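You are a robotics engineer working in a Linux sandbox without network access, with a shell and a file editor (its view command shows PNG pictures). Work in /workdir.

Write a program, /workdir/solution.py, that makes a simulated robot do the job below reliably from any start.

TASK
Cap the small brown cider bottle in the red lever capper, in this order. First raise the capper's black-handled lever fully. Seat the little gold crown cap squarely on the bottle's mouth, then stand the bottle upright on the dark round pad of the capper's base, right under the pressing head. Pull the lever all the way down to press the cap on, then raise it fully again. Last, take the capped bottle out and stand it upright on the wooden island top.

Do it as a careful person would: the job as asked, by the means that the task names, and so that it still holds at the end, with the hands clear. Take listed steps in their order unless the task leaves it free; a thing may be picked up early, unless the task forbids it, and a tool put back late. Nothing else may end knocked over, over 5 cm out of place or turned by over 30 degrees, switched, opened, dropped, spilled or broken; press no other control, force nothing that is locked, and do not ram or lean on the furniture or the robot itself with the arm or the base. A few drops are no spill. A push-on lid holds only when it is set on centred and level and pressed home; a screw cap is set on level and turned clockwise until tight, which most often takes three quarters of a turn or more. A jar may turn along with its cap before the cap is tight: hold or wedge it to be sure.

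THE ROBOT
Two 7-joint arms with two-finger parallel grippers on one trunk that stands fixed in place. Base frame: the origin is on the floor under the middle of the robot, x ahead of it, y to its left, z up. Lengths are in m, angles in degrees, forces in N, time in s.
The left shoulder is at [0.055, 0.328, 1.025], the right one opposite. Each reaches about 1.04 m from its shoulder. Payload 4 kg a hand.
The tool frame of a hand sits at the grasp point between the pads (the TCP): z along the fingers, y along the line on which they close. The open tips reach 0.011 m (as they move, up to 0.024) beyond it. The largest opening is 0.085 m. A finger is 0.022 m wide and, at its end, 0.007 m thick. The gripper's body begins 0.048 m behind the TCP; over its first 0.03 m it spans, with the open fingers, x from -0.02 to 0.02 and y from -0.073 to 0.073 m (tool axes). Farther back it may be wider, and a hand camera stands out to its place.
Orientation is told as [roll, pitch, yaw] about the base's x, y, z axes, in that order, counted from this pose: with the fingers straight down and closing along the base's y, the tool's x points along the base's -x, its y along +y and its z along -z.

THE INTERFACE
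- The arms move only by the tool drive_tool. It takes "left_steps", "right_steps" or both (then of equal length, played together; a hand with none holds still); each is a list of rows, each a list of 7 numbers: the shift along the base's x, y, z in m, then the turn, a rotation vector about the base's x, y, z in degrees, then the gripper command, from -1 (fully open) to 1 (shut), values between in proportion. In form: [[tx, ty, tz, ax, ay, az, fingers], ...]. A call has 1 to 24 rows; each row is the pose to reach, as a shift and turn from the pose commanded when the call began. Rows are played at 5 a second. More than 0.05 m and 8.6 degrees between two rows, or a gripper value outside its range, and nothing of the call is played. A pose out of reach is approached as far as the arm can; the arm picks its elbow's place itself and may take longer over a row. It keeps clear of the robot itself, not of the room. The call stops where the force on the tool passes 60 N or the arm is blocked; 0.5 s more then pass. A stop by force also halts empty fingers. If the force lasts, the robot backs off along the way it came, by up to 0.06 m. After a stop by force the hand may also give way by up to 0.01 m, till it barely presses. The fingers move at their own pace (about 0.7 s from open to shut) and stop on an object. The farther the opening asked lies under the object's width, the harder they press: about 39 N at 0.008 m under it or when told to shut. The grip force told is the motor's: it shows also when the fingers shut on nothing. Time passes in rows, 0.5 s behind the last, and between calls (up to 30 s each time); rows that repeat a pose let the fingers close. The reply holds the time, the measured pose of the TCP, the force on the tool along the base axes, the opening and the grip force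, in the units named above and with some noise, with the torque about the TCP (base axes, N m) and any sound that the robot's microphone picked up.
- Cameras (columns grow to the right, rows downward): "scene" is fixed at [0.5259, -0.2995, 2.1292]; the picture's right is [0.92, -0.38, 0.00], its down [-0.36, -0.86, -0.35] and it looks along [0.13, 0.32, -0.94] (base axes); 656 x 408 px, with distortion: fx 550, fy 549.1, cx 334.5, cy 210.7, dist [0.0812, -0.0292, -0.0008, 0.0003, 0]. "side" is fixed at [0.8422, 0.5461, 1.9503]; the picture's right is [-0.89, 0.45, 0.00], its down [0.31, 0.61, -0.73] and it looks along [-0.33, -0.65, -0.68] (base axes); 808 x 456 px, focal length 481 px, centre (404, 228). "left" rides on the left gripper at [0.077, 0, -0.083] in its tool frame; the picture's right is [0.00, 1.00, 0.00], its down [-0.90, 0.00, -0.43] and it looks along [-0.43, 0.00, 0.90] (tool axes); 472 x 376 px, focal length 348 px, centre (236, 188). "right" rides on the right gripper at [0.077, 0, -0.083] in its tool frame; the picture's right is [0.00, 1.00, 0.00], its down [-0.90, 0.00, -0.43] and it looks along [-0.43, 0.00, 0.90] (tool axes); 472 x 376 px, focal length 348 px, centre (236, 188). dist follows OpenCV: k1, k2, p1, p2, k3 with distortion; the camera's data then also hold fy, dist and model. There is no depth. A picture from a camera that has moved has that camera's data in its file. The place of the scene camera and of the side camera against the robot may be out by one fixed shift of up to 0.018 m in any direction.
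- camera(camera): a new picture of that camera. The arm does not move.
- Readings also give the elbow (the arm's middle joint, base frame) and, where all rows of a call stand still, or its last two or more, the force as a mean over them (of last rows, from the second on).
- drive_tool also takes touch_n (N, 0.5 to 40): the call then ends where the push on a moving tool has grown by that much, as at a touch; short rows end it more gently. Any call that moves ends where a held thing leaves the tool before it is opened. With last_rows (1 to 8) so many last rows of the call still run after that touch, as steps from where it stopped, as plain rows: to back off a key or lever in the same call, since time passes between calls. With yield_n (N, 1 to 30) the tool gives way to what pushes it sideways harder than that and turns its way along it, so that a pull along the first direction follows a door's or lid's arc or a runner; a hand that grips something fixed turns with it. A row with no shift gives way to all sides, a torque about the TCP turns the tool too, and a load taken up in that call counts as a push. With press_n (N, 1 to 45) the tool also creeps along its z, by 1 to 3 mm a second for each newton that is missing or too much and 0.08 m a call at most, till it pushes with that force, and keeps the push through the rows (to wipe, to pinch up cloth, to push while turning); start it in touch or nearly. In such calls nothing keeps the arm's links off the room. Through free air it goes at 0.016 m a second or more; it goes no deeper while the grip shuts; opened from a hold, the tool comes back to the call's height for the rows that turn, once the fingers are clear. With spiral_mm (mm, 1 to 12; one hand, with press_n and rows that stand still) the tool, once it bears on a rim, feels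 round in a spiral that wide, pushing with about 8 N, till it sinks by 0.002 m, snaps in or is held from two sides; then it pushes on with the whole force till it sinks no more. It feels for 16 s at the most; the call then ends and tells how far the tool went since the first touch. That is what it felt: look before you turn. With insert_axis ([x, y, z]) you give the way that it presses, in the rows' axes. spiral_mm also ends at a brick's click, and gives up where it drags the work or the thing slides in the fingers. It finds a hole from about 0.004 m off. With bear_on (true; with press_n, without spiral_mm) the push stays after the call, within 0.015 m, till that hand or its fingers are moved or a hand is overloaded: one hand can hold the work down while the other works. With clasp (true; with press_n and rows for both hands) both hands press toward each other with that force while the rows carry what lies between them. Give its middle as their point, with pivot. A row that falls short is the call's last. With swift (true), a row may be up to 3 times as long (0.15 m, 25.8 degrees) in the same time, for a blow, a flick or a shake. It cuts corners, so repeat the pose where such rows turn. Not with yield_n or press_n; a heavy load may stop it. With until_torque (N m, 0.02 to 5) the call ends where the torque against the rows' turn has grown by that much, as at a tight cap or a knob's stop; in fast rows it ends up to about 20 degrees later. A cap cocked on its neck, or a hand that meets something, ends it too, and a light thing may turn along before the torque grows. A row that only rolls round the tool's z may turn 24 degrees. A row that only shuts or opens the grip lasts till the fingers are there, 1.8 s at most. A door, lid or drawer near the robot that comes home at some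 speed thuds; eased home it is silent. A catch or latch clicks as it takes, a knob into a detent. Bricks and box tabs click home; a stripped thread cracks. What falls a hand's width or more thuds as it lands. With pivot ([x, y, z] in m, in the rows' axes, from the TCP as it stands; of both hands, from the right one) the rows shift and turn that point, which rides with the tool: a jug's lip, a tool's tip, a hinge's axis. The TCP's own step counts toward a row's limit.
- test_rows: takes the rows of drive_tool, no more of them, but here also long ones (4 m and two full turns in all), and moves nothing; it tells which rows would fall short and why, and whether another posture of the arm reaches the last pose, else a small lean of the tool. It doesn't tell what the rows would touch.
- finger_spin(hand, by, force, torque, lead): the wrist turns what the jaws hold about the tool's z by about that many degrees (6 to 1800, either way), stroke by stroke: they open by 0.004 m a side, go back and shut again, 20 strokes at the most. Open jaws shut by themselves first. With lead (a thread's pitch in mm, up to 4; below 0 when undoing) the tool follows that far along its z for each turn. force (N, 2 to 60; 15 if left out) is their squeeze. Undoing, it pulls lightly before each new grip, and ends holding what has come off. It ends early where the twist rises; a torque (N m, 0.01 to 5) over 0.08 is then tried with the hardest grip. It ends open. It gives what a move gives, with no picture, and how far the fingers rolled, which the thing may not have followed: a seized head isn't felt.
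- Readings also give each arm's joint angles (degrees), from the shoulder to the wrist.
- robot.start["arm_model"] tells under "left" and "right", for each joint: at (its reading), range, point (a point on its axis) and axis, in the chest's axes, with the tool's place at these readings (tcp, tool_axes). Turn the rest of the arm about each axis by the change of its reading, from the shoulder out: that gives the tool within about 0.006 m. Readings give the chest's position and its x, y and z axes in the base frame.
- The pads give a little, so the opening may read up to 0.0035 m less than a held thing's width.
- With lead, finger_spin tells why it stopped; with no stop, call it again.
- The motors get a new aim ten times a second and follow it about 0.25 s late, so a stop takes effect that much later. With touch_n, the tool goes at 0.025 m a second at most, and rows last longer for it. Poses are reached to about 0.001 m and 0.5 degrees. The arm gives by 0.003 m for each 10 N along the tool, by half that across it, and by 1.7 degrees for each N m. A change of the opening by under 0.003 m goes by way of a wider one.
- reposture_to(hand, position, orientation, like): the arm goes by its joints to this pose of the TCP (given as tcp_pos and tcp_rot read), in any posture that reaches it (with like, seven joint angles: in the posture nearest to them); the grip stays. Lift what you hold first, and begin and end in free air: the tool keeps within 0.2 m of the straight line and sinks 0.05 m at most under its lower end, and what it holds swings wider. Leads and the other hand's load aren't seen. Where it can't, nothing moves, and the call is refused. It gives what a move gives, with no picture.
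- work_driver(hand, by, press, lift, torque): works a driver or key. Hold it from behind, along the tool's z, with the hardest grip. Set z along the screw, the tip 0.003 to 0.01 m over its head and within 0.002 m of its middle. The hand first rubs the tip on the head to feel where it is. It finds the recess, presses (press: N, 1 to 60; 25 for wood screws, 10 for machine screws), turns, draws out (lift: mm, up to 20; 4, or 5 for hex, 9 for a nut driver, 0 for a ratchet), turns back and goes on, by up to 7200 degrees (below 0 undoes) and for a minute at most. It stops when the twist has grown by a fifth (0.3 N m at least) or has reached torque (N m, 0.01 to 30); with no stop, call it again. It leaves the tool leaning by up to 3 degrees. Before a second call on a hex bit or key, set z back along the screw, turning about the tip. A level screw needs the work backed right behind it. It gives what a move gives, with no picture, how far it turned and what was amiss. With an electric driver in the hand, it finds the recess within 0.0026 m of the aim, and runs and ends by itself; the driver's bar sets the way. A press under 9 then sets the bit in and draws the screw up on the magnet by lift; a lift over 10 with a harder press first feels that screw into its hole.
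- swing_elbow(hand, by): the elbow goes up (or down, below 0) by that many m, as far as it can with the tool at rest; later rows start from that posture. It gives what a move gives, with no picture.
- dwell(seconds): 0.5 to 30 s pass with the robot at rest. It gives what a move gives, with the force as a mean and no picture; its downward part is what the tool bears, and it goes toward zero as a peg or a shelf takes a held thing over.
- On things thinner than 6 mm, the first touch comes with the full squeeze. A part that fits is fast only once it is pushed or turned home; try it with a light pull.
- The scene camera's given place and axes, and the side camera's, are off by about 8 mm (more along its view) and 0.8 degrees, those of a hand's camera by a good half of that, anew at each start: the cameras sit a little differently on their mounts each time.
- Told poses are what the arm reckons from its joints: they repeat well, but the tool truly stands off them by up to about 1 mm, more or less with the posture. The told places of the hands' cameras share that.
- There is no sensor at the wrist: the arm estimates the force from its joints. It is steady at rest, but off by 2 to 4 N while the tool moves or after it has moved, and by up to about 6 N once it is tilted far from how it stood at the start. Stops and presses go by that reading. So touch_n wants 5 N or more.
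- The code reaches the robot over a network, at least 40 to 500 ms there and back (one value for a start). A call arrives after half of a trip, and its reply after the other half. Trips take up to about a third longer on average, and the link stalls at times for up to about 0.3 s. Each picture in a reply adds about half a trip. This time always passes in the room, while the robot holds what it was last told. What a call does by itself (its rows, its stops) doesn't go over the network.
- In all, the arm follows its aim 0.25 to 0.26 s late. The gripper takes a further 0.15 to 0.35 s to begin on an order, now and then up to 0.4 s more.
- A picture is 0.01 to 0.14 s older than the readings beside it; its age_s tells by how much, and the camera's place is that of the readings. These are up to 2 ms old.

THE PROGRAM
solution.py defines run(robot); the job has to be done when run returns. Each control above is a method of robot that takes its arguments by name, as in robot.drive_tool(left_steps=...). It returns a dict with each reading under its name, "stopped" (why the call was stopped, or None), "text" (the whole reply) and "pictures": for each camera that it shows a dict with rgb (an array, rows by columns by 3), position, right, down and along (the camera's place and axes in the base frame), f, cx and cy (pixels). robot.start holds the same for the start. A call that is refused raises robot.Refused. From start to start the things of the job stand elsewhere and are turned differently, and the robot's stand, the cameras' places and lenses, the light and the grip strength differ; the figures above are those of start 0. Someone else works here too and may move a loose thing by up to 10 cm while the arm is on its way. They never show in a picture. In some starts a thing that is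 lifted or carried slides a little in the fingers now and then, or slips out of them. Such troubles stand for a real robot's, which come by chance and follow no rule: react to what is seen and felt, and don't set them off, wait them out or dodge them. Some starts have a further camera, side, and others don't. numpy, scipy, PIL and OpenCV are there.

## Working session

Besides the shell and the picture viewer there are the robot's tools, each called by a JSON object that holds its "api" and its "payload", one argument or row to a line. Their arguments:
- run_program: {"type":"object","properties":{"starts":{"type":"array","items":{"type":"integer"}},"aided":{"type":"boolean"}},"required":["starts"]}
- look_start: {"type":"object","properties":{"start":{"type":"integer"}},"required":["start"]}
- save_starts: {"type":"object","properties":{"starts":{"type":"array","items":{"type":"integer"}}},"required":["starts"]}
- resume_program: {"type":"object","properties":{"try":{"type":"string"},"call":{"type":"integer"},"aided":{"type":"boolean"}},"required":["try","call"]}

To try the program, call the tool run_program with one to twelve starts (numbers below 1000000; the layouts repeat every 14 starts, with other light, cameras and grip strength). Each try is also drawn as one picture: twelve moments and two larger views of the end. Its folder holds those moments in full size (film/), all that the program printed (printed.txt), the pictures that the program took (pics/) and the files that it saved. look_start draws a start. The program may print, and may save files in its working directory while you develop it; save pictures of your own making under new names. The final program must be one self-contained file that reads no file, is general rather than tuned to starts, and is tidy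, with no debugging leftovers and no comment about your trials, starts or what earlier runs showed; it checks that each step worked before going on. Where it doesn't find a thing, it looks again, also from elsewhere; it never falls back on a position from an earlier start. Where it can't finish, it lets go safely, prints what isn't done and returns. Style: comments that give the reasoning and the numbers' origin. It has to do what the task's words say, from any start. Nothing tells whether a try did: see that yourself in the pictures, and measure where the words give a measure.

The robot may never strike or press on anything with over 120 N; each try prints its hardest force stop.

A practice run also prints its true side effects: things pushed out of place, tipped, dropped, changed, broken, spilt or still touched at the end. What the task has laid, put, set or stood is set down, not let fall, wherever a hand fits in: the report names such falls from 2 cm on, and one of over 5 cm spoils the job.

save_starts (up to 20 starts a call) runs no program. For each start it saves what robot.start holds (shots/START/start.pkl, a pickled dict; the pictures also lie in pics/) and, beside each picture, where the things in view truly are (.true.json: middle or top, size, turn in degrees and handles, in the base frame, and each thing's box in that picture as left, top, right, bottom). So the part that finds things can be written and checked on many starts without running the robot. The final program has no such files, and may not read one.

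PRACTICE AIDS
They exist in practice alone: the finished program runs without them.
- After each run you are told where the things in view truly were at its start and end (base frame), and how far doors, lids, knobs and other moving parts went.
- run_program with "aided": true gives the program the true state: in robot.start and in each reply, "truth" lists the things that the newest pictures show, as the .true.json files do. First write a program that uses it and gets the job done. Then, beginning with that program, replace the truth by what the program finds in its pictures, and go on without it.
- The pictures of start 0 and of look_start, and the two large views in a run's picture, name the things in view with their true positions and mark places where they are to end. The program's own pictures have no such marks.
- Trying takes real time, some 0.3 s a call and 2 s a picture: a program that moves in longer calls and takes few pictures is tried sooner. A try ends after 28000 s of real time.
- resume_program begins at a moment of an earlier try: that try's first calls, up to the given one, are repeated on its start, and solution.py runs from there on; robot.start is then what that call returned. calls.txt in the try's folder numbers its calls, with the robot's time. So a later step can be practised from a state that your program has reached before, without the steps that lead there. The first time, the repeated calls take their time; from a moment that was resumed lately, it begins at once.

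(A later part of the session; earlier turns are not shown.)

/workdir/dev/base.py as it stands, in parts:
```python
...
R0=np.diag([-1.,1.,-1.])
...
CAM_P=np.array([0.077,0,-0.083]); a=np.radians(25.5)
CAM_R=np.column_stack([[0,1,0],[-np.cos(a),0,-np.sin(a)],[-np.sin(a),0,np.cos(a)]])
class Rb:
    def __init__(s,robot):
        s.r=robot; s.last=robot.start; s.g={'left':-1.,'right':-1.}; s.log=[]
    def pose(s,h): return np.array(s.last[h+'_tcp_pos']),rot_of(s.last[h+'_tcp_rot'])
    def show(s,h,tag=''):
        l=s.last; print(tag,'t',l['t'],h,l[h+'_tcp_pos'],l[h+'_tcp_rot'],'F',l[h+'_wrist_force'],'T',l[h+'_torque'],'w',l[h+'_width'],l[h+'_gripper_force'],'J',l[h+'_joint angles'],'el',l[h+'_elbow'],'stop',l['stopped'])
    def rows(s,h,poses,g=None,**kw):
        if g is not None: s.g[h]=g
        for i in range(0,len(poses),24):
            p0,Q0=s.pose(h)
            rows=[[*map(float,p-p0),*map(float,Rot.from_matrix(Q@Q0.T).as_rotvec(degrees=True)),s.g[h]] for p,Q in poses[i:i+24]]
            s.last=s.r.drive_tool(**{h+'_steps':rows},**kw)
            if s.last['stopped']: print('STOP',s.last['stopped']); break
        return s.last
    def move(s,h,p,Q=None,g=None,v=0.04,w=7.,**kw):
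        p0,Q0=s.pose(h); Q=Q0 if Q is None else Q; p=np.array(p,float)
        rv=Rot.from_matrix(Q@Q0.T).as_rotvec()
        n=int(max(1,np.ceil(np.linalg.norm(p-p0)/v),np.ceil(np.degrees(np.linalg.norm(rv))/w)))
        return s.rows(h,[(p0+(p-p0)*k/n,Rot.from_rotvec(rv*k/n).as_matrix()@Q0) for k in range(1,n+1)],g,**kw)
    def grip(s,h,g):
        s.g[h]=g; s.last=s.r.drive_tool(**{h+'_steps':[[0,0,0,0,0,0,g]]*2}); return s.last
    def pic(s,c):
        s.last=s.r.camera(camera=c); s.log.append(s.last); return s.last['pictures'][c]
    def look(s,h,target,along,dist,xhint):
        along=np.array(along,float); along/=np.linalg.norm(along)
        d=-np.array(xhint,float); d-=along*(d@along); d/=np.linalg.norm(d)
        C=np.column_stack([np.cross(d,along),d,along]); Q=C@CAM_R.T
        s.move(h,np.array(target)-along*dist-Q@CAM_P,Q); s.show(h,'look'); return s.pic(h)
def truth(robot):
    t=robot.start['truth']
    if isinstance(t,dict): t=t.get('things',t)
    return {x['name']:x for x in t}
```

```bash
cd /workdir && ls runs/002_start0 runs/002_start0/*/ && cat runs/002_start0/calls.txt | cut -c1-300 && head -c 900 runs/002_start0/printed.txt; echo; cat > dev/kin.py <<'E'
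import numpy as np, pickle
from scipy.spatial.transform import Rotation as Rot
from scipy.optimize import least_squares
AM=pickle.load(open('/workdir/shots/0/start.pkl','rb'))['arm_model']
CH=np.array([0,0,1.025])
def fk(h,q,pts=False):
    m=AM[h]; R=np.eye(3); t=np.zeros(3); P=[]
    for a,p,q0,qi in zip(m['axis'],m['point'],m['at'],q):
        a=np.array(a);p=np.array(p); P.append(R@p+t+CH)
        Ri=Rot.from_rotvec(a/np.linalg.norm(a)*np.radians(qi-q0)).as_matrix()
        t=R@(p-Ri@p)+t; R=R@Ri
    out=(R@np.array(m['tcp'])+t+CH,R@np.array(m['tool_axes']).T)
    return out+(np.array(P),) if pts else out
def ik(h,p,Q,like):
    lo,hi=np.array(AM[h]['range']).T
    def f(q):
        a,B=fk(h,q)
        return np.r_[(a-p)*1000,Rot.from_matrix(B@Q.T).as_rotvec()*300,(q-like)*0.01]
    s=least_squares(f,np.clip(like,lo+1,hi-1),bounds=(lo,hi))
    return s.x,np.linalg.norm(s.fun[:6])
def tool(az,dip,roll=0):
    a,d=np.radians([az,dip]); z=np.array([np.cos(a)*np.cos(d),np.sin(a)*np.cos(d),-np.sin(d)])
    x=np.array([np.cos(a)*np.sin(d),np.sin(a)*np.sin(d),np.cos(d)])
    return np.column_stack([x,np.cross(z,x),z])@Rot.from_euler('z',roll,degrees=True).as_matrix()
if __name__=='__main__':
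    np.set_printoptions(precision=3,suppress=True,linewidth=200)
    for h in ('left','right'):
        print(h,fk(h,[0,0,0,90,0,90,0]))
    like=np.array([0,10,0,100,0,30,0.])
    for h,p,Q in [('left',[.6,-.05,.88],tool(-30,55)),('left',[.6,.2,1.12],tool(-10,55)),('left',[.58,.25,.98],tool(-10,15)),('left',[.50,.25,.98],tool(-10,15)),('left',[.77,-.11,1.0],tool(-40,15)),('left',[.73,-.22,1.0],tool(-40,15)),('left',[.86,-.06,1.0],tool(-40,15)),('left',[.818,-.16,1.0],tool(-40,15)),
      ('right',[.77,.07,1.12],tool(0,0,90)),('right',[.77,.07,1.12],tool(0,0,-90)),('right',[.77,-.2,1.42],tool(0,0,0)),('right',[.68,-.2,1.42],tool(0,0,0)),('right',[.58,-.2,1.42],tool(0,0,0)),('right',[.86,.12,1.12],tool(0,0,-90)),('right',[.58,.07,1.12],tool(0,0,-90))]:
        q,e=ik(h,np.array(p),Q,like); print(h,p,q.round(0),round(e,1),fk(h,q,True)[2][3])
E
python3 dev/kin.py
```

```text
runs/002_start0:
calls.txt
film
film.png
pics
printed.txt
solution.py

runs/002_start0/film/:
00_0s.png
01_0s.png
02_0s.png
03_0s.png
04_0s.png
05_0s.png
06_4s.png
07_4s.png
08_4s.png
09_4s.png
10_4s.png
11_4s.png

runs/002_start0/pics/:
000_left.json
000_left.png
000_right.json
000_right.png
000_scene.json
000_scene.png
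000_side.json
000_side.png
003_right.json
003_right.png
1 2.6 s drive_tool
2 3.9 s drive_tool
3 4.1 s camera
[{'name': 'bottle capper lever', 'centre': [0.77, -0.033, 1.13], 'handles': [[0.77, 0.068, 1.123]], 'moves': 'turns', 'axis': [-1.0, 0.0, 0.0], 'pivot': [0.77, -0.195, 1.16], 'now': 10.0, 'shut_open': [-88.0, 10.0]}, {'name': 'crown cap', 'centre': [0.599, -0.027, 0.863], 'size': [0.031, 0.029, 0.006], 'yaw': -116.0, 'tilt': 0, 'foot_top_z': [0.86, 0.866]}, {'name': 'small cider bottle mouth', 'top': [0.606, 0.166, 1.1], 'size': [0.036, 0.036], 'yaw': 10.0}, {'name': 'small cider bottle', 'centre': [0.606, 0.166, 0.98], 'size': [0.062, 0.062, 0.24], 'yaw': 10.0, 'tilt': 0, 'foot_top_z': [0.86, 1.1]}, {'name': 'bottle capper bottle stand', 'top': [0.77, -0.11, 0.88], 'size': [0.07, 0.07], 'yaw': -180.0}, {'name': 'bottling island', 'top': [0.6, 0.0, 0.86], 'size': [1.2, 0.13], 'yaw': 90.0}]
t: 2.6
left_tcp_pos: [0.3736, 0.3355, 1.1293]
left_tcp_rot: [-0.3, -0.1, -0.4]
left_wrist_force: [0
left (array([0.374, 0.329, 1.136]), array([[ 1., -0.,  0.],
       [-0., -1., -0.],
       [ 0.,  0., -1.]]))
right (array([ 0.374, -0.329,  1.136]), array([[ 1., -0.,  0.],
       [-0., -1., -0.],
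       [ 0.,  0., -1.]]))
left [0.6, -0.05, 0.88] [41. 38.  6. 97.  2. 10. -9.] 0.0 [0.261 0.164 1.355]
left [0.6, 0.2, 1.12] [11. 10. -5. 92.  6. 43. -8.] 0.0 [0.131 0.321 1.44 ]
left [0.58, 0.25, 0.98] [-40.  73. -83. 145. -20. -89.  72.] 4.7 [0.362 0.594 1.153]
left [0.5, 0.25, 0.98] [-41.  51. -85. 145. -39. -74.  60.] 69.9 [0.295 0.552 1.295]
left [0.77, -0.11, 1.0] [ 17.  51. -18.  85.  16. -28.   2.] 0.0 [0.372 0.24  1.293]
left [0.73, -0.22, 1.0] [ 36.  52.  -6.  79.  -1. -26.   6.] 0.0 [0.332 0.141 1.285]
left [0.86, -0.06, 1.0] [  3.  61. -35.  69.  32. -15.   2.] 0.0 [0.426 0.316 1.232]
left [0.818, -0.16, 1.0] [ 21.  58. -18.  68.  15. -18.   3.] 0.0 [0.394 0.21  1.251]
right [0.77, 0.07, 1.12] [ 39.  49. -11.  78. -56. -60. -43.] 0.0 [ 0.308 -0.135  1.303]
right [0.77, 0.07, 1.12] [ 48.  48.   6.  78. 119.  52. -48.] 0.0 [ 0.272 -0.099  1.306]
right [0.77, -0.2, 1.42] [ 58.  20.  60.  79.  -7.   1. -10.] 0.0 [ 0.146 -0.207  1.418]
right [0.68, -0.2, 1.42] [  12.    4.  -12.   91.  101.   24. -101.] 0.0 [ 0.086 -0.33   1.445]
right [0.58, -0.2, 1.42] [ 10.  -9. -17. 102.  94.  27. -98.] 0.0 [-0.006 -0.348  1.44 ]
right [0.86, 0.12, 1.12] [ 63.  72.  68.  50.  42.  18. -14.] 0.0 [0.253 0.023 1.15 ]
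right [0.58, 0.07, 1.12] [ 60.  37.  -3. 104. 113.  74. -53.] 0.0 [ 0.19  -0.114  1.362]
```

```bash
cd /workdir && python3 - <<'E'
s=open('dev/base.py').read()
s=s.replace("s.last=s.r.camera(camera=c); s.log.append(s.last); return s.last['pictures'][c]","r=s.r.camera(camera=c); s.log.append(r); return r['pictures'][c]")
s=s.replace("class Rb:","""def tool(az,dip,roll=0):
    a,d=np.radians([az,dip]); z=np.array([np.cos(a)*np.cos(d),np.sin(a)*np.cos(d),-np.sin(d)])
    x=np.array([np.cos(a)*np.sin(d),np.sin(a)*np.sin(d),np.cos(d)])
    return np.column_stack([x,np.cross(z,x),z])@Rot.from_euler('z',roll,degrees=True).as_matrix()
def rpy(Q): return [float(v) for v in Rot.from_matrix(Q@R0.T).as_euler('xyz',degrees=True)]
class Rb:
    def repo(s,h,p,Q,like):
        s.last=s.r.reposture_to(hand=h,position=[float(v) for v in p],orientation=rpy(Q),like=like); s.show(h,'repo')
    def view(s,h,target,Q,dist):
        s.move(h,np.array(target)-Q@CAM_R[:,2]*dist-Q@CAM_P,Q); s.show(h,'view'); return s.pic(h)""")
s=s.replace("if s.last['stopped']: print('STOP',s.last['stopped']); break","""for k in s.last:
                if 'reach' in k: print(k,s.last[k])
            if s.last['stopped']: print('STOP',s.last['stopped']); break""")
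open('dev/base.py','w').write(s)
E
cat > dev/e1.py <<'E'
def run(robot):
    T=truth(robot); b=Rb(robot)
    piv=np.array(T['bottle capper lever']['pivot']); cap=np.array(T['crown cap']['centre']); mouth=np.array(T['small cider bottle mouth']['top'])
    b.repo('right',[0.48,-0.22,1.30],tool(20,30),[10,-10,0,100,0,30,0]); print(b.last['text'])
    b.repo('left',[0.48,0.22,1.30],tool(-20,30),[10,-10,0,100,0,30,0])
    r=robot.camera(camera='right'); print(r['text'],r.keys())
    b.pic('left')
    b.view('left',mouth,tool(-20,55),0.17)
    b.move('left',[0.48,0.0,1.2],tool(-30,55))
    b.view('left',cap,tool(-30,55),0.17)
    b.grip('left',0.2); b.pic('left'); b.show('left')
    b.grip('left',1); b.pic('left'); b.show('left')
    b.grip('left',-1)
    b.move('left',[0.48,0.0,1.2],tool(-30,55))
    b.move('left',[0.45,0.35,1.25],tool(-30,55))
    b.view('right',piv+[0,0.08,-0.02],tool(0,-15),0.25)
    b.view('right',mouth+[0,0,-0.08],tool(55,-10),0.32)
    b.pic('scene')
E
cat dev/base.py dev/e1.py > solution.py
cat > dev/mont.py <<'E'
import sys
from PIL import Image, ImageDraw
out=sys.argv[1]; nc=int(sys.argv[2]); sc=float(sys.argv[3]); fs=sys.argv[4:]
ims=[Image.open(f).convert('RGB') for f in fs]
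ims=[i.resize((int(i.width*sc),int(i.height*sc)),Image.LANCZOS) for i in ims]
W=max(i.width for i in ims);H=max(i.height for i in ims)
o=Image.new('RGB',(W*nc,H*((len(ims)+nc-1)//nc)))
for j,(i,f) in enumerate(zip(ims,fs)):
    ImageDraw.Draw(i).text((3,3),'/'.join(f.split('/')[-3::2]),fill=(0,255,255)); o.paste(i,((j%nc)*W,(j//nc)*H))
o.save(out)
E
```

```text
(no output)
```

{"api": "run_program", "payload": {
  "starts": [0],
  "aided": true
}}

```text
start 0: the program ran to its end; ended at 43 s after 21 calls; force stops 0; side effects: none; picture: runs/003_start0/film.png
truly, at the start (base frame, m): bottle capper lever middle [0.77, -0.033, 1.13], turned to 10.0 degrees (shut -88.0, open 10.0); crown cap middle [0.599, -0.027, 0.863], turned -116.0 degrees; small cider bottle mouth top [0.606, 0.166, 1.1], turned 10.0 degrees; small cider bottle middle [0.606, 0.166, 0.98], turned 10.0 degrees; bottle capper bottle stand top [0.77, -0.11, 0.88], turned -180.0 degrees; bottling island top [0.6, 0.0, 0.86], turned 90.0 degrees
truly, at the end (base frame, m): bottle capper lever middle [0.77, -0.033, 1.13], turned to 10.0 degrees (shut -88.0, open 10.0); crown cap middle [0.599, -0.027, 0.863], turned -116.0 degrees; small cider bottle mouth top [0.606, 0.166, 1.1], turned 10.0 degrees; small cider bottle middle [0.606, 0.166, 0.98], turned 10.0 degrees; bottle capper bottle stand top [0.77, -0.11, 0.88], turned -180.0 degrees; bottling island top [0.6, 0.0, 0.86], turned 90.0 degrees; bottle capper middle [0.77, -0.04, 1.017], turned -180.0 degrees; bottling island middle top drawer middle [0.656, 0.12, 0.732], slid to 0.0 (shut 0.0, open 0.19)
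truly, parts that move: bottle capper lever turns from -88 (shut) to 10 (open) degrees: 10 at the start, 10 to 10 on the way, 10 at the end; cider vat tap turns from 0 (shut) to 60 (open) degrees: 0 at the start, 0 to 0 on the way, 0 at the end; bottling island middle top drawer slides from 0 (shut) to 190 (open) mm: 0 at the start, 0 to 0 on the way, 0 at the end; bottling island middle middle drawer slides from 0 (shut) to 190 (open) mm: 0 at the start, 0 to 0 on the way, 0 at the end
repo t 9.0 right [0.4799, -0.2201, 1.3005] [-0.4, 60.1, -160.4] F [-0.5, -0.5, -0.7] T [0.18, -0.04, 0.07] w 0.0851 0.1 J [15.4, -20.2, 5.3, 103.8, -12.3, 37.5, 16.0] el [-0.0781, -0.3739, 1.4198] stop None
t: 9.0
left_tcp_pos: [0.3736, 0.3355, 1.1292]
left_tcp_rot: [-0.3, -0.1, -0.4]
left_wrist_force: [0.0, -0.2, 0.3]
left_torque: [0.05, -0.11, -0.03]
left_width: 0.0851
left_gripper_force: 0.1
left_joint angles: [-106.6, -14.5, -83.5, 89.9, -14.6, 91.8, -156.7]
left_elbow: [0.0811, 0.22, 1.4311]
right_tcp_pos: [0.4799, -0.2201, 1.3005]
right_tcp_rot: [-0.4, 60.1, -160.4]
right_wrist_force: [-0.5, -0.5, -0.7]
right_torque: [0.18, -0.04, 0.07]
right_width: 0.0851
right_gripper_force: 0.1
right_joint angles: [15.4, -20.2, 5.3, 103.8, -12.3, 37.5, 16.0]
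right_elbow: [-0.0781, -0.3739, 1.4198]
chest position: [-0.0, 0.0001, 1.025]
chest axes: [[1.0, 0.0, 0.0], [0.0, 1.0, 0.0], [0.0, 0.0, 1.0]]
repo t 18.5 left [0.4797, 0.2195, 1.3002] [0.2, 59.9, 160.2] F [-0.4, -1.6, -1.4] T [-0.03, -0.14, 0.25] w 0.0851 0.0 J [14.4, -20.2, 4.7, 103.7, -12.9, 37.8, 16.7] el [-0.0789, 0.371, 1.42] stop None
taken dict_keys(['stopped', 'text', 'taken', 'truth', 'pictures'])
view t 20.7 left [0.5653, 0.1814, 1.1558] [-0.1, 35.2, 159.8] F [-1.2, -0.6, 0.8] T [0.0, 0.03, 0.14] w 0.0851 0.0 J [13.7, 5.0, -0.8, 91.5, -4.2, 48.5, 7.5] el [0.097, 0.3268, 1.4441] stop None
view t 25.1 left [0.5611, -0.0058, 0.9185] [0.2, 34.9, 150.2] F [-1.0, -0.6, -0.2] T [0.11, -0.03, 0.2] w 0.0851 0.1 J [34.4, 28.9, -1.0, 105.8, 18.0, 11.0, -21.9] el [0.2312, 0.2199, 1.3932] stop None
 t 27.2 left [0.5611, -0.005, 0.9183] [0.1, 34.8, 150.2] F [-0.7, -0.4, -0.8] T [-0.06, -0.1, 0.09] w 0.034 0.0 J [34.4, 28.9, -1.0, 105.8, 18.0, 11.1, -21.9] el [0.2312, 0.2199, 1.3932] stop None
 t 29.2 left [0.5611, -0.005, 0.9183] [0.1, 34.8, 150.2] F [-0.2, -0.6, -0.6] T [-0.04, -0.03, 0.03] w 0.0 31.4 J [34.4, 28.9, -1.0, 105.8, 18.0, 11.1, -21.9] el [0.23, 0.2201, 1.3928] stop None
view t 39.6 right [0.6242, -0.1149, 1.1334] [178.8, 75.2, -1.1] F [0.5, -1.2, -1.7] T [0.21, -0.17, 0.13] w 0.0851 0.0 J [21.4, 40.9, -23.9, 126.4, -32.6, -101.5, 22.2] el [0.317, -0.2359, 1.345] stop None
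view t 42.3 right [0.4835, -0.0083, 1.0425] [-179.5, 79.9, 55.4] F [1.8, -2.5, -1.4] T [0.32, 0.08, 0.51] w 0.0851 0.0 J [8.4, 50.6, -10.0, 141.4, 42.1, -103.7, 13.6] el [0.3819, -0.288, 1.293] stop None
```

```bash
cd /workdir; ls runs/003_start0/pics/*.png; python3 dev/mont.py pics/a.png 3 1 $(ls runs/003_start0/pics/*.png | grep -v /000_)
```

```text
runs/003_start0/pics/000_left.png
runs/003_start0/pics/000_right.png
runs/003_start0/pics/000_scene.png
runs/003_start0/pics/000_side.png
runs/003_start0/pics/005_right.png
runs/003_start0/pics/006_left.png
runs/003_start0/pics/008_left.png
runs/003_start0/pics/012_left.png
runs/003_start0/pics/014_left.png
runs/003_start0/pics/016_left.png
runs/003_start0/pics/023_right.png
runs/003_start0/pics/025_right.png
runs/003_start0/pics/026_scene.png
```

View /workdir/pics/a.png

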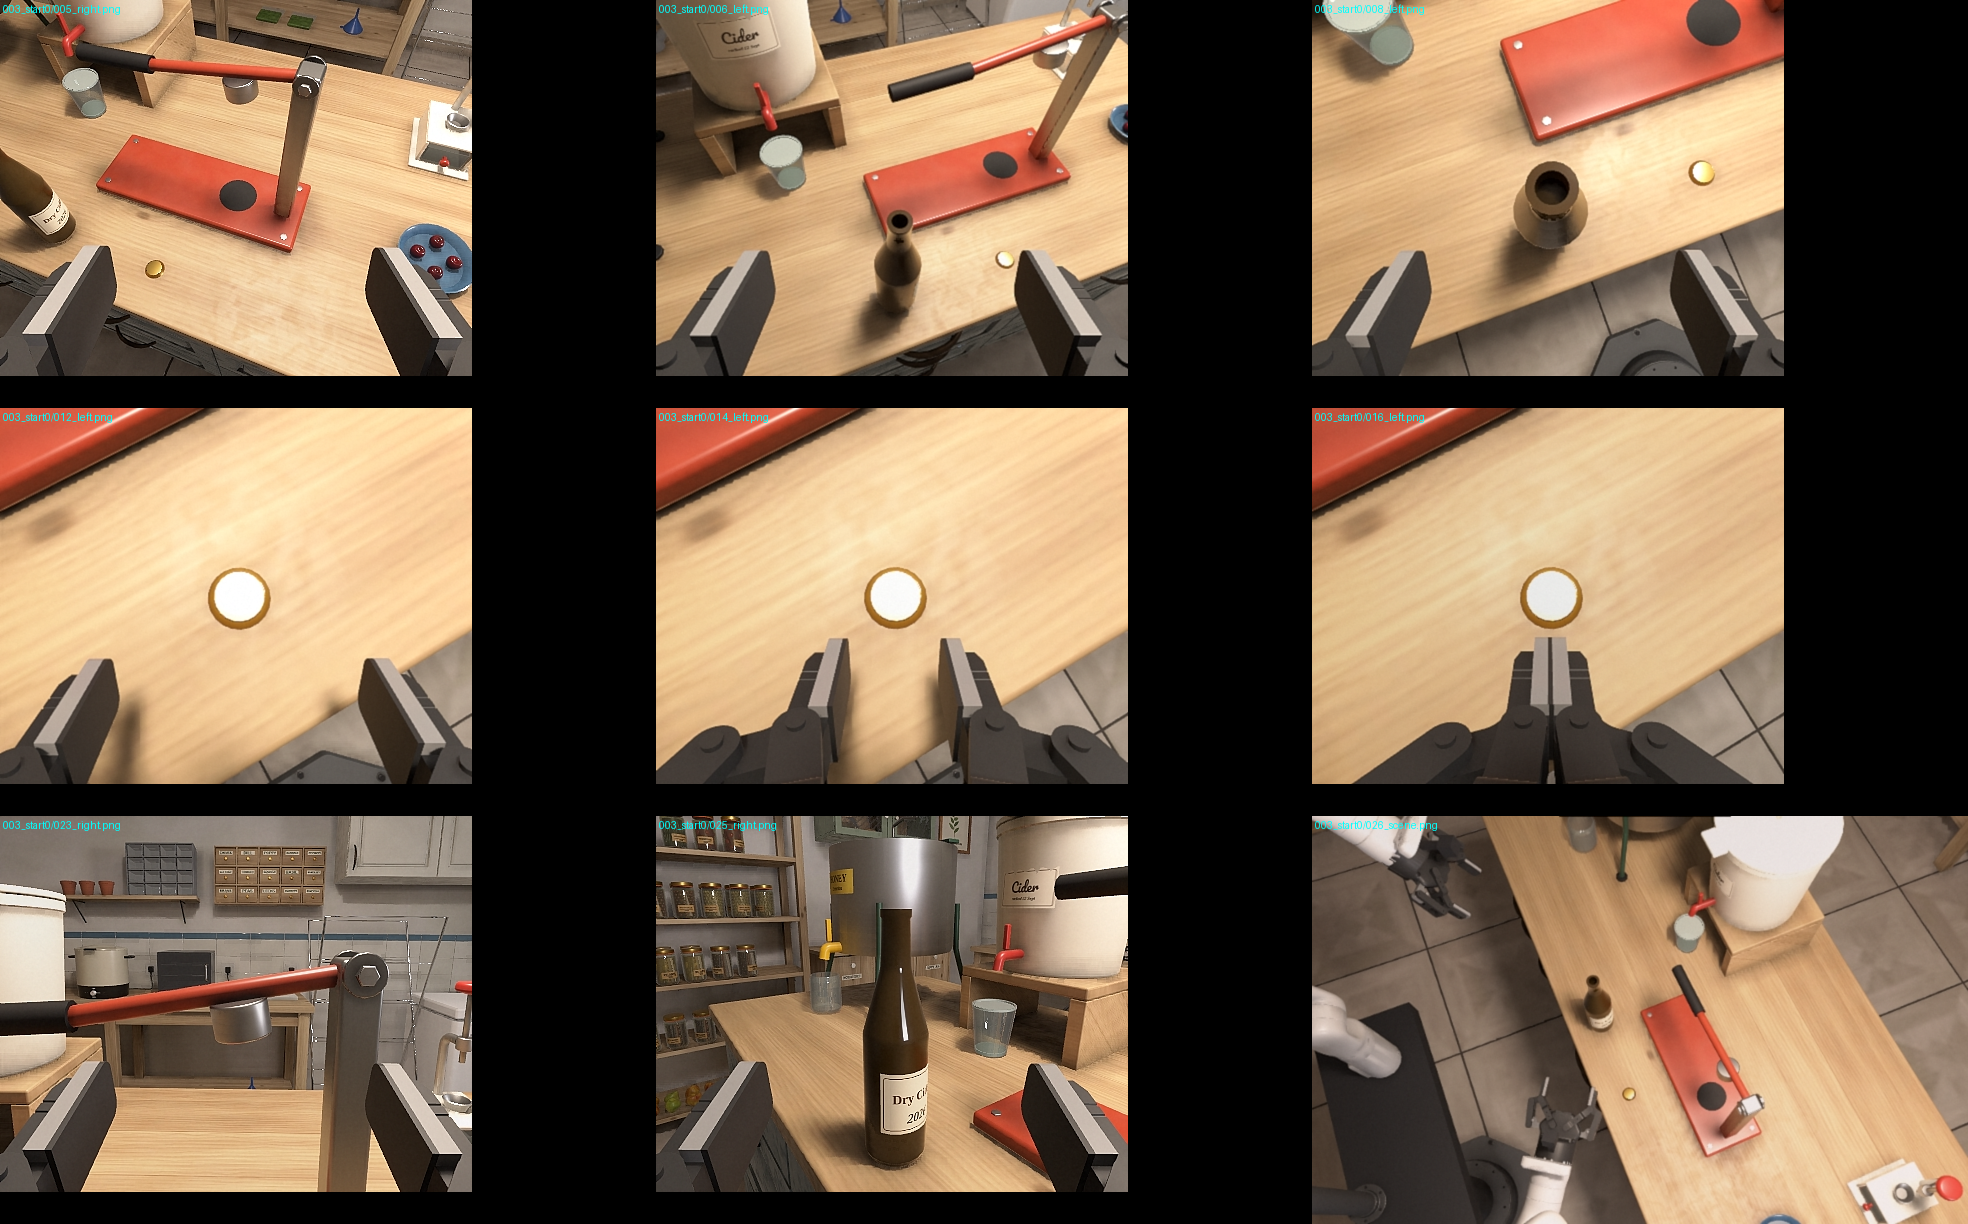

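```bash
cd /workdir && cat > dev/k2.py <<'E'
import sys; sys.path.insert(0,'dev')
from kin import *
np.set_printoptions(precision=3,suppress=True,linewidth=200)
def ikn(h,p,Q,q):
    q=np.array(q,float); lo,hi=np.array(AM[h]['range']).T
    for it in range(30):
        a,B=fk(h,q); e=np.r_[p-a,0.3*Rot.from_matrix(Q@B.T).as_rotvec()]
        if np.linalg.norm(e)<2e-4: break
        J=np.zeros((6,7))
        for i in range(7):
            d=q.copy(); d[i]+=0.05; a2,B2=fk(h,d); J[:,i]=np.r_[a2-a,0.3*Rot.from_matrix(B2@B.T).as_rotvec()]/np.radians(0.05)
        dq=J.T@np.linalg.solve(J@J.T+1e-4*np.eye(6),e); dq*=min(1,0.2/np.abs(dq).max())
        q=np.clip(q+np.degrees(dq),lo,hi)
    return q,np.linalg.norm(e)
def lever(piv,e,psi,phi,sg,r=0.25):
    e,psi,phi=np.radians([e,psi,phi]); u=np.array([0,np.cos(e),np.sin(e)]); n=np.array([0,-np.sin(e),np.cos(e)]); X=np.array([1.,0,0])
    X2=np.cos(phi)*X-np.sin(phi)*n
    z=np.cos(psi)*X2+np.sin(psi)*u; x=sg*(np.cos(psi)*u-np.sin(psi)*X2)
    return piv+r*u,np.column_stack([x,np.cross(z,x),z])
if __name__=='__main__':
  for sg in (1,-1):
   for psi,phi in ((25,0),(25,15),(10,10)):
    print('sg',sg,psi,phi)
    for piv in ([.678,-.195,1.16],[.862,-.145,1.16],[.73,-.307,1.16]):
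        piv=np.array(piv); q=np.array([15.4,-20.2,5.3,103.8,-12.3,37.5,16.0]); p0,Q0=fk('right',q)
        p,Q=lever(piv,-8,psi,phi,sg); p1=p-0.08*Q[:,2]; rv=Rot.from_matrix(Q@Q0.T).as_rotvec()
        for k in np.linspace(0,1,15): q,e=ikn('right',p0+(p1-p0)*k,Rot.from_rotvec(rv*k).as_matrix()@Q0,q)
        qs=[];em=0
        for a in np.linspace(-8,90,15): q,e=ikn('right',*lever(piv,a,psi,phi,sg),q); qs.append(q); em=max(em,e)
        print('  ',piv,qs[0].round(),qs[-1].round(),'step',np.abs(np.diff(qs,axis=0)).max().round(),'err',round(em,4))
E
python3 dev/k2.py; python3 dev/mont.py pics/a.png 2 1 runs/003_start0/film/1[01]*.png; python3 -c "
from PIL import Image; print(Image.open('runs/003_start0/film.png').size)"; ls runs/003_start0/film
```

```text
sg 1 25 0
   [ 0.678 -0.195  1.16 ] [-101.  -57. -101.  107.   17.  -47.   29.] [-111.  -24. -111.  106.  -14.  -49.  -11.] step 4.0 err 0.0002
   [ 0.862 -0.145  1.16 ] [-123.  -76.  -89.   66.   27.  -35.   -8.] [-131.  -54. -103.   68.  -19.  -27.  -38.] step 4.0 err 0.0
   [ 0.73  -0.307  1.16 ] [ -8.  38. -42. 109.  -4. -47. 124.] [-46.  45. -87. 101.  -8. -60.  60.] step 5.0 err 0.0002
sg 1 25 15
   [ 0.678 -0.195  1.16 ] [-102.  -45. -107.   99.   47.  -30.    8.] [-125.  -20. -117.  108.   13.  -59.  -32.] step 5.0 err 0.0
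   [ 0.862 -0.145  1.16 ] [ 39.  49.  21.  59. 109.  -3. -34.] [ -18.   72. -107.   70.  175.   39.  -86.] step 17.0 err 0.0423
   [ 0.73  -0.307  1.16 ] [ 23.  25.   3. 103.  11. -21.  81.] [-34.  21. -36. 100.  23. -52.  -9.] step 7.0 err 0.0002
sg 1 10 10
   [ 0.678 -0.195  1.16 ] [-93. -65. -89.  96.  55. -20. -22.] [-101.  -21.  -90.  101.   30.  -32.  -51.] step 4.0 err 0.0
   [ 0.862 -0.145  1.16 ] [ 27.  55. -26.  54. 113.  40.  -5.] [ -13.   40.  -58.   66.  143.   30. -107.] step 10.0 err 0.0
   [ 0.73  -0.307  1.16 ] [-106.  -65.  -85.  102.   42.  -39.   -7.] [-136.  -20. -109.   95.   44.  -44.  -63.] step 5.0 err 0.0
sg -1 25 0
   [ 0.678 -0.195  1.16 ] [175. -48. 117. 110. -22. -62. -29.] [150. -61.  70. 109. -10. -83. -85.] step 4.0 err 0.0004
   [ 0.862 -0.145  1.16 ] [  47.   54.   36.   68. -174.   24.   63.] [  52.   71.  109.   71. -175.   23.  -92.] step 16.0 err 0.0089
   [ 0.73  -0.307  1.16 ] [153. -70.  90. 112. -19. -58.   1.] [153. -88.  40. 104.  -4. -69. -46.] step 4.0 err 0.0002
sg -1 25 15
   [ 0.678 -0.195  1.16 ] [ -1.  42. -64. 100. -50. -48. -17.] [ -35.   68. -116.  108.  -10.  -63.  -84.] step 6.0 err 0.0
   [ 0.862 -0.145  1.16 ] [ 37.  49.  16.  58. -31.   1. -70.] [ -20.   59.  -83.   70.    3.  -39. -116.] step 9.0 err 0.0
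   [ 0.73  -0.307  1.16 ] [  38.   26.   25.  103. -153.   24.   58.] [  -3.   17.    5.  101. -156.   58.  -25.] step 7.0 err 0.0002
sg -1 10 10
   [ 0.678 -0.195  1.16 ] [-104.  -41. -127.   97.  -46.  -18.  -75.] [-166.   -4. -175.  103.    0.  -26. -175.] step 17.0 err 0.0309
   [ 0.862 -0.145  1.16 ] [  16.   69.  -72.   54.  140.   58. -168.] [  16.   86. -175.   69.  175.   62. -175.] step 11.0 err 0.0964
   [ 0.73  -0.307  1.16 ] [ 23.  29. -11. 104. -41. -40. -49.] [ -56.   22.  -71.   95.    0.  -23. -159.] step 11.0 err 0.0
(1280, 1000)
00_0s.png
01_9s.png
02_9s.png
03_19s.png
04_25s.png
05_25s.png
06_32s.png
07_32s.png
08_40s.png
09_43s.png
10_43s.png
11_43s.png
```

View /workdir/runs/003_start0/film.png

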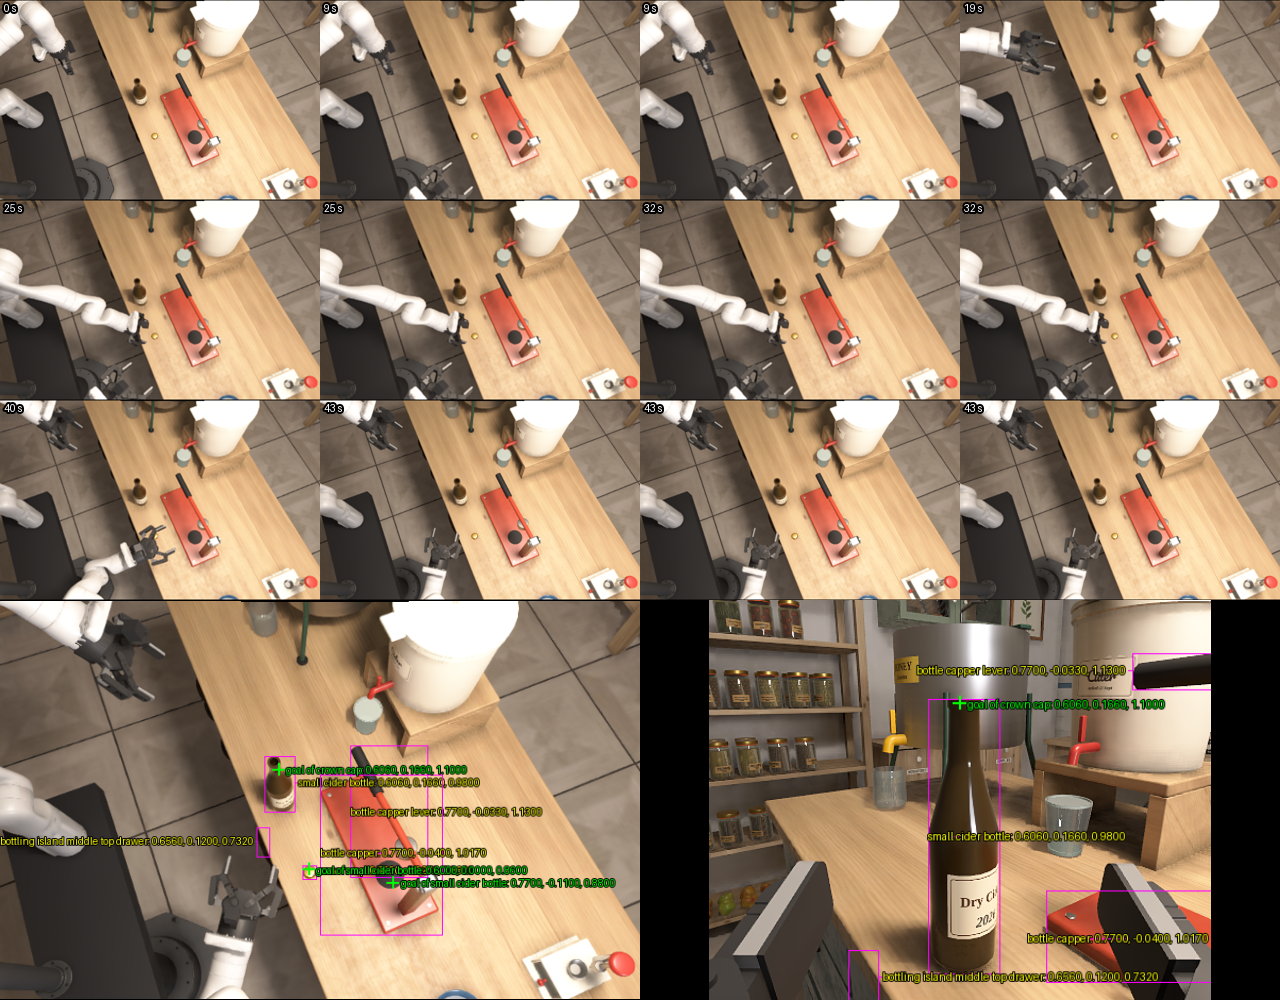

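```bash
cd /workdir && cat > dev/e2.py <<'E'
def lever(piv,e,psi=28,phi=0,sg=1,r=0.25):
    e,psi,phi=np.radians([e,psi,phi]); u=np.array([0,np.cos(e),np.sin(e)]); n=np.array([0,-np.sin(e),np.cos(e)]); X=np.array([1.,0,0])
    X2=np.cos(phi)*X-np.sin(phi)*n
    z=np.cos(psi)*X2+np.sin(psi)*u; x=sg*(np.cos(psi)*u-np.sin(psi)*X2)
    return piv+r*u-0.005*z,np.column_stack([x,np.cross(z,x),z])
def G(w): return 1-2*w/0.085
def tr(b,names=('bottle capper lever','crown cap','small cider bottle')):
    b.pic('scene')
    for t in b.log[-1]['truth']:
        if t['name'] in names: print('   TRUE',t['name'],t['centre'],t.get('now'),t.get('tilt'),t.get('foot_top_z'))
def run(robot):
    T=truth(robot); b=Rb(robot)
    piv=np.array(T['bottle capper lever']['pivot']); cap=np.array(T['crown cap']['centre']); mouth=np.array(T['small cider bottle mouth']['top']); pad=np.array(T['bottle capper bottle stand']['top'])
    b.repo('right',[0.48,-0.22,1.30],tool(20,30),[10,-10,0,100,0,30,0])
    b.repo('left',[0.48,0.35,1.30],tool(-20,50),[10,-10,0,100,0,30,0])
    p,Q=lever(piv,-8)
    b.repo('right',p-0.08*Q[:,2],Q,[10,40,-20,100,0,-40,100]); b.pic('right')
    b.move('right',p,Q,v=0.02); b.pic('right'); b.grip('right',1); b.show('right','gripped')
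    for e0,e1 in ((-8,0),(0,30),(30,60),(60,84),(84,88),(88,90),(90,92)):
        b.rows('right',[lever(piv,e) for e in np.linspace(e0,e1,9)[1:]]+[lever(piv,e1)]*2); b.show('right',e1)
    tr(b)
    b.grip('right',-1); p,Q=b.pose('right'); b.move('right',p-0.08*Q[:,2]); b.pic('right'); tr(b)
    b.move('right',[0.55,-0.3,1.3]); b.show('right')
    # cap
    D=65; Q=tool(-25,D); d=np.radians(D)
    off=Q@np.array([-0.011,0,0.0235]); fwd=Q[:,2].copy(); fwd[2]=0; fwd/=np.linalg.norm(fwd)
    pc=cap-off-0.002*fwd; pc[2]=0.86+0.001-off[2]
    b.move('left',[0.5,cap[1]+0.02,1.2],Q,g=G(0.05))
    b.view('left',cap,Q,0.17)
    b.move('left',pc+[0,0,0.01]); b.move('left',pc,v=0.004); b.show('left','at cap'); b.pic('left')
    b.grip('left',1); b.show('left','gripped'); b.pic('left')
    b.move('left',pc+[0,0,0.03],v=0.01); b.pic('left'); b.show('left')
    pm=pc+mouth-cap; pm[2]=pc[2]+(1.095-0.86)
    b.move('left',[pc[0],pc[1],pm[2]+0.04]); b.move('left',pm+[0,0,0.04]-0.035*fwd); b.pic('left'); tr(b)
    b.move('left',pm+[0,0,0.008],v=0.01); b.pic('left'); b.show('left')
    for dz in (0.004,0.002,0.0,-0.001):
        b.rows('left',[(pm+[0,0,dz],Q)]*4); b.show('left',dz)
    b.pic('left'); tr(b)
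    b.grip('left',G(0.05)); b.pic('left'); b.move('left',pm+[0,0,0.04]-0.035*fwd,v=0.01); b.pic('left'); tr(b)
    # bottle
    Q=tool(-55,15); pb=mouth.copy(); pb[2]=0.86+0.105
    b.move('left',pm+[-0.08,0.1,0.04],g=-1)
    b.move('left',pb-0.10*Q[:,2]+[0,0,0.1],Q); b.show('left'); b.move('left',pb-0.10*Q[:,2]); b.show('left'); b.pic('left')
    b.move('left',pb-0.004*Q[:,2],v=0.02); b.pic('left'); b.grip('left',1); b.show('left','bottle')
    p,_=b.pose('left'); b.move('left',p+[0,0,0.035],v=0.005); b.grip('left',1); b.show('left','lifted'); tr(b)
    p2=p+pad-[mouth[0],mouth[1],0.86]
    b.move('left',p2+[0,0,0.015],v=0.015); b.pic('left'); b.move('left',p2-[0,0,0.001],v=0.003); b.grip('left',1); b.show('left','down')
    b.grip('left',-1); b.move('left',p2-0.1*Q[:,2],v=0.02); b.pic('left'); tr(b)
    b.move('left',[0.55,0.25,1.1]); b.show('left')
E
cat dev/base.py dev/e2.py > solution.py
```

```text
(no output)
```

{"api": "run_program", "payload": {
  "starts": [0],
  "aided": true
}}

```text
start 0: the program ran to its end; ended at 114 s after 66 calls; force stops 0; side effects: none; picture: runs/004_start0/film.png
truly, at the start (base frame, m): bottle capper lever middle [0.77, -0.033, 1.13], turned to 10.0 degrees (shut -88.0, open 10.0); crown cap middle [0.599, -0.027, 0.863], turned -116.0 degrees; small cider bottle mouth top [0.606, 0.166, 1.1], turned 10.0 degrees; small cider bottle middle [0.606, 0.166, 0.98], turned 10.0 degrees; bottle capper bottle stand top [0.77, -0.11, 0.88], turned -180.0 degrees; bottling island top [0.6, 0.0, 0.86], turned 90.0 degrees
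truly, at the end (base frame, m): bottle capper lever middle [0.77, -0.203, 1.324], turned to -86.0 degrees (shut -88.0, open 10.0); crown cap middle [0.6, -0.03, 0.863], turned -118.0 degrees; small cider bottle mouth top [0.77, -0.112, 1.12], turned 10.0 degrees; small cider bottle middle [0.77, -0.112, 1.0], turned 10.0 degrees; bottle capper bottle stand top [0.77, -0.131, 0.88], turned -180.0 degrees; bottling island top [0.6, 0.0, 0.86], turned 90.0 degrees; cider vat tap middle [0.904, 0.28, 1.055], turned to 0.0 degrees (shut 0.0, open 60.0); tasting glass middle [0.887, 0.28, 0.903], turned 90.0 degrees; bottling island middle top drawer middle [0.656, 0.12, 0.732], slid to 0.0 (shut 0.0, open 0.19)
truly, parts that move: bottle capper lever turns from -88 (shut) to 10 (open) degrees: 10 at the start, -86 to 10 on the way, -86 at the end; cider vat tap turns from 0 (shut) to 60 (open) degrees: 0 at the start, 0 to 0 on the way, 0 at the end; bottling island middle top drawer slides from 0 (shut) to 190 (open) mm: 0 at the start, 0 to 0 on the way, 0 at the end; cider vat lid turns from 0 (shut) to 100 (open) degrees: -0 at the start, -0 to -0 on the way, -0 at the end; bottling island middle middle drawer slides from 0 (shut) to 190 (open) mm: 0 at the start, 0 to 0 on the way, 0 at the end; cherry stoner plunger slides from 0 (shut) to 62 (open) mm: -0 at the start, -0 to -0 on the way, -0 at the end; cherry stoner stone drawer slides from 0 (shut) to 75 (open) mm: 0 at the start, 0 to 0 on the way, 0 at the end
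, 0.3, 0.1] T [0.0, -0.02, 0.12] w 0.0 30.8 J [18.1, 17.2, 5.9, 76.8, -7.8, 61.7, 14.4] el [0.181, 0.2959, 1.426] stop None
0.0 t 77.6 left [0.6047, 0.1666, 1.1239] [0.1, 25.1, 155.0] F [-0.7, 0.5, 2.9] T [-0.13, -0.02, 0.12] w 0.0 29.1 J [18.1, 17.3, 5.9, 76.8, -7.9, 61.6, 14.4] el [0.181, 0.2959, 1.426] stop None
-0.001 t 79.1 left [0.6047, 0.1666, 1.1238] [-0.4, 25.4, 154.7] F [-1.9, -0.2, 6.5] T [-0.06, 0.02, 0.12] w 0.0 29.0 J [18.4, 17.0, 5.9, 77.3, -7.4, 60.9, 14.2] el [0.1791, 0.2959, 1.427] stop None
   TRUE bottle capper lever [0.77, -0.203, 1.324] -86.0 None None
   TRUE crown cap [0.6, -0.03, 0.863] None 0 [0.86, 0.866]
   TRUE small cider bottle [0.606, 0.166, 0.98] None 0 [0.86, 1.1]
   TRUE bottle capper lever [0.77, -0.203, 1.324] -86.0 None None
   TRUE crown cap [0.6, -0.03, 0.863] None 0 [0.86, 0.866]
   TRUE small cider bottle [0.606, 0.166, 0.98] None 0 [0.86, 1.1]
 t 89.0 left [0.5512, 0.2453, 1.0909] [1.3, 75.0, 126.5] F [-0.1, -2.2, -0.5] T [-0.07, 0.09, 0.17] w 0.0851 0.0 J [-20.8, 22.0, 7.7, 119.0, -87.7, 76.1, 139.1] el [0.2063, 0.391, 1.4149] stop None
 t 90.3 left [0.5505, 0.2447, 0.9909] [0.8, 75.0, 126.0] F [0.2, -1.3, -1.1] T [-0.09, 0.12, 0.13] w 0.0851 0.1 J [-21.8, 35.8, 6.7, 124.0, -93.4, 76.9, 158.5] el [0.287, 0.4268, 1.3651] stop None
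bottle t 94.6 left [0.6034, 0.1691, 0.9659] [0.7, 74.8, 125.8] F [0.6, -1.5, -2.1] T [-0.24, 0.09, -0.02] w 0.0616 38.2 J [-11.3, 40.8, 2.1, 119.6, -106.3, 69.6, 159.9] el [0.3291, 0.389, 1.3429] stop None
lifted t 97.8 left [0.6037, 0.1695, 1.0005] [0.8, 74.8, 125.9] F [-0.5, -2.0, -6.8] T [-0.13, -0.01, 0.18] w 0.0616 38.1 J [-11.2, 35.8, 2.3, 118.9, -104.0, 68.1, 154.0] el [0.301, 0.383, 1.3661] stop None
   TRUE bottle capper lever [0.77, -0.203, 1.324] -86.0 None None
   TRUE crown cap [0.6, -0.03, 0.863] None 0 [0.86, 0.866]
   TRUE small cider bottle [0.606, 0.166, 1.015] None 0 [0.895, 1.135]
down t 106.3 left [0.7677, -0.1069, 0.9849] [0.7, 74.7, 125.8] F [0.2, -1.5, -7.2] T [-0.25, -0.07, 0.16] w 0.0616 38.3 J [17.3, 53.3, -4.4, 79.0, -120.1, 38.1, 140.7] el [0.383, 0.2349, 1.2769] stop None
   TRUE bottle capper lever [0.77, -0.203, 1.324] -86.0 None None
   TRUE crown cap [0.6, -0.03, 0.863] None 0 [0.86, 0.866]
   TRUE small cider bottle [0.77, -0.112, 1.0] None 0 [0.88, 1.12]
 t 113.6 left [0.5504, 0.2491, 1.0993] [0.5, 74.8, 125.8] F [0.7, -1.5, -2.0] T [-0.17, -0.16, -0.02] w 0.0851 0.1 J [-21.6, 20.9, 7.4, 118.2, -86.7, 76.1, 137.4] el [0.1979, 0.3911, 1.4182] stop None
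```

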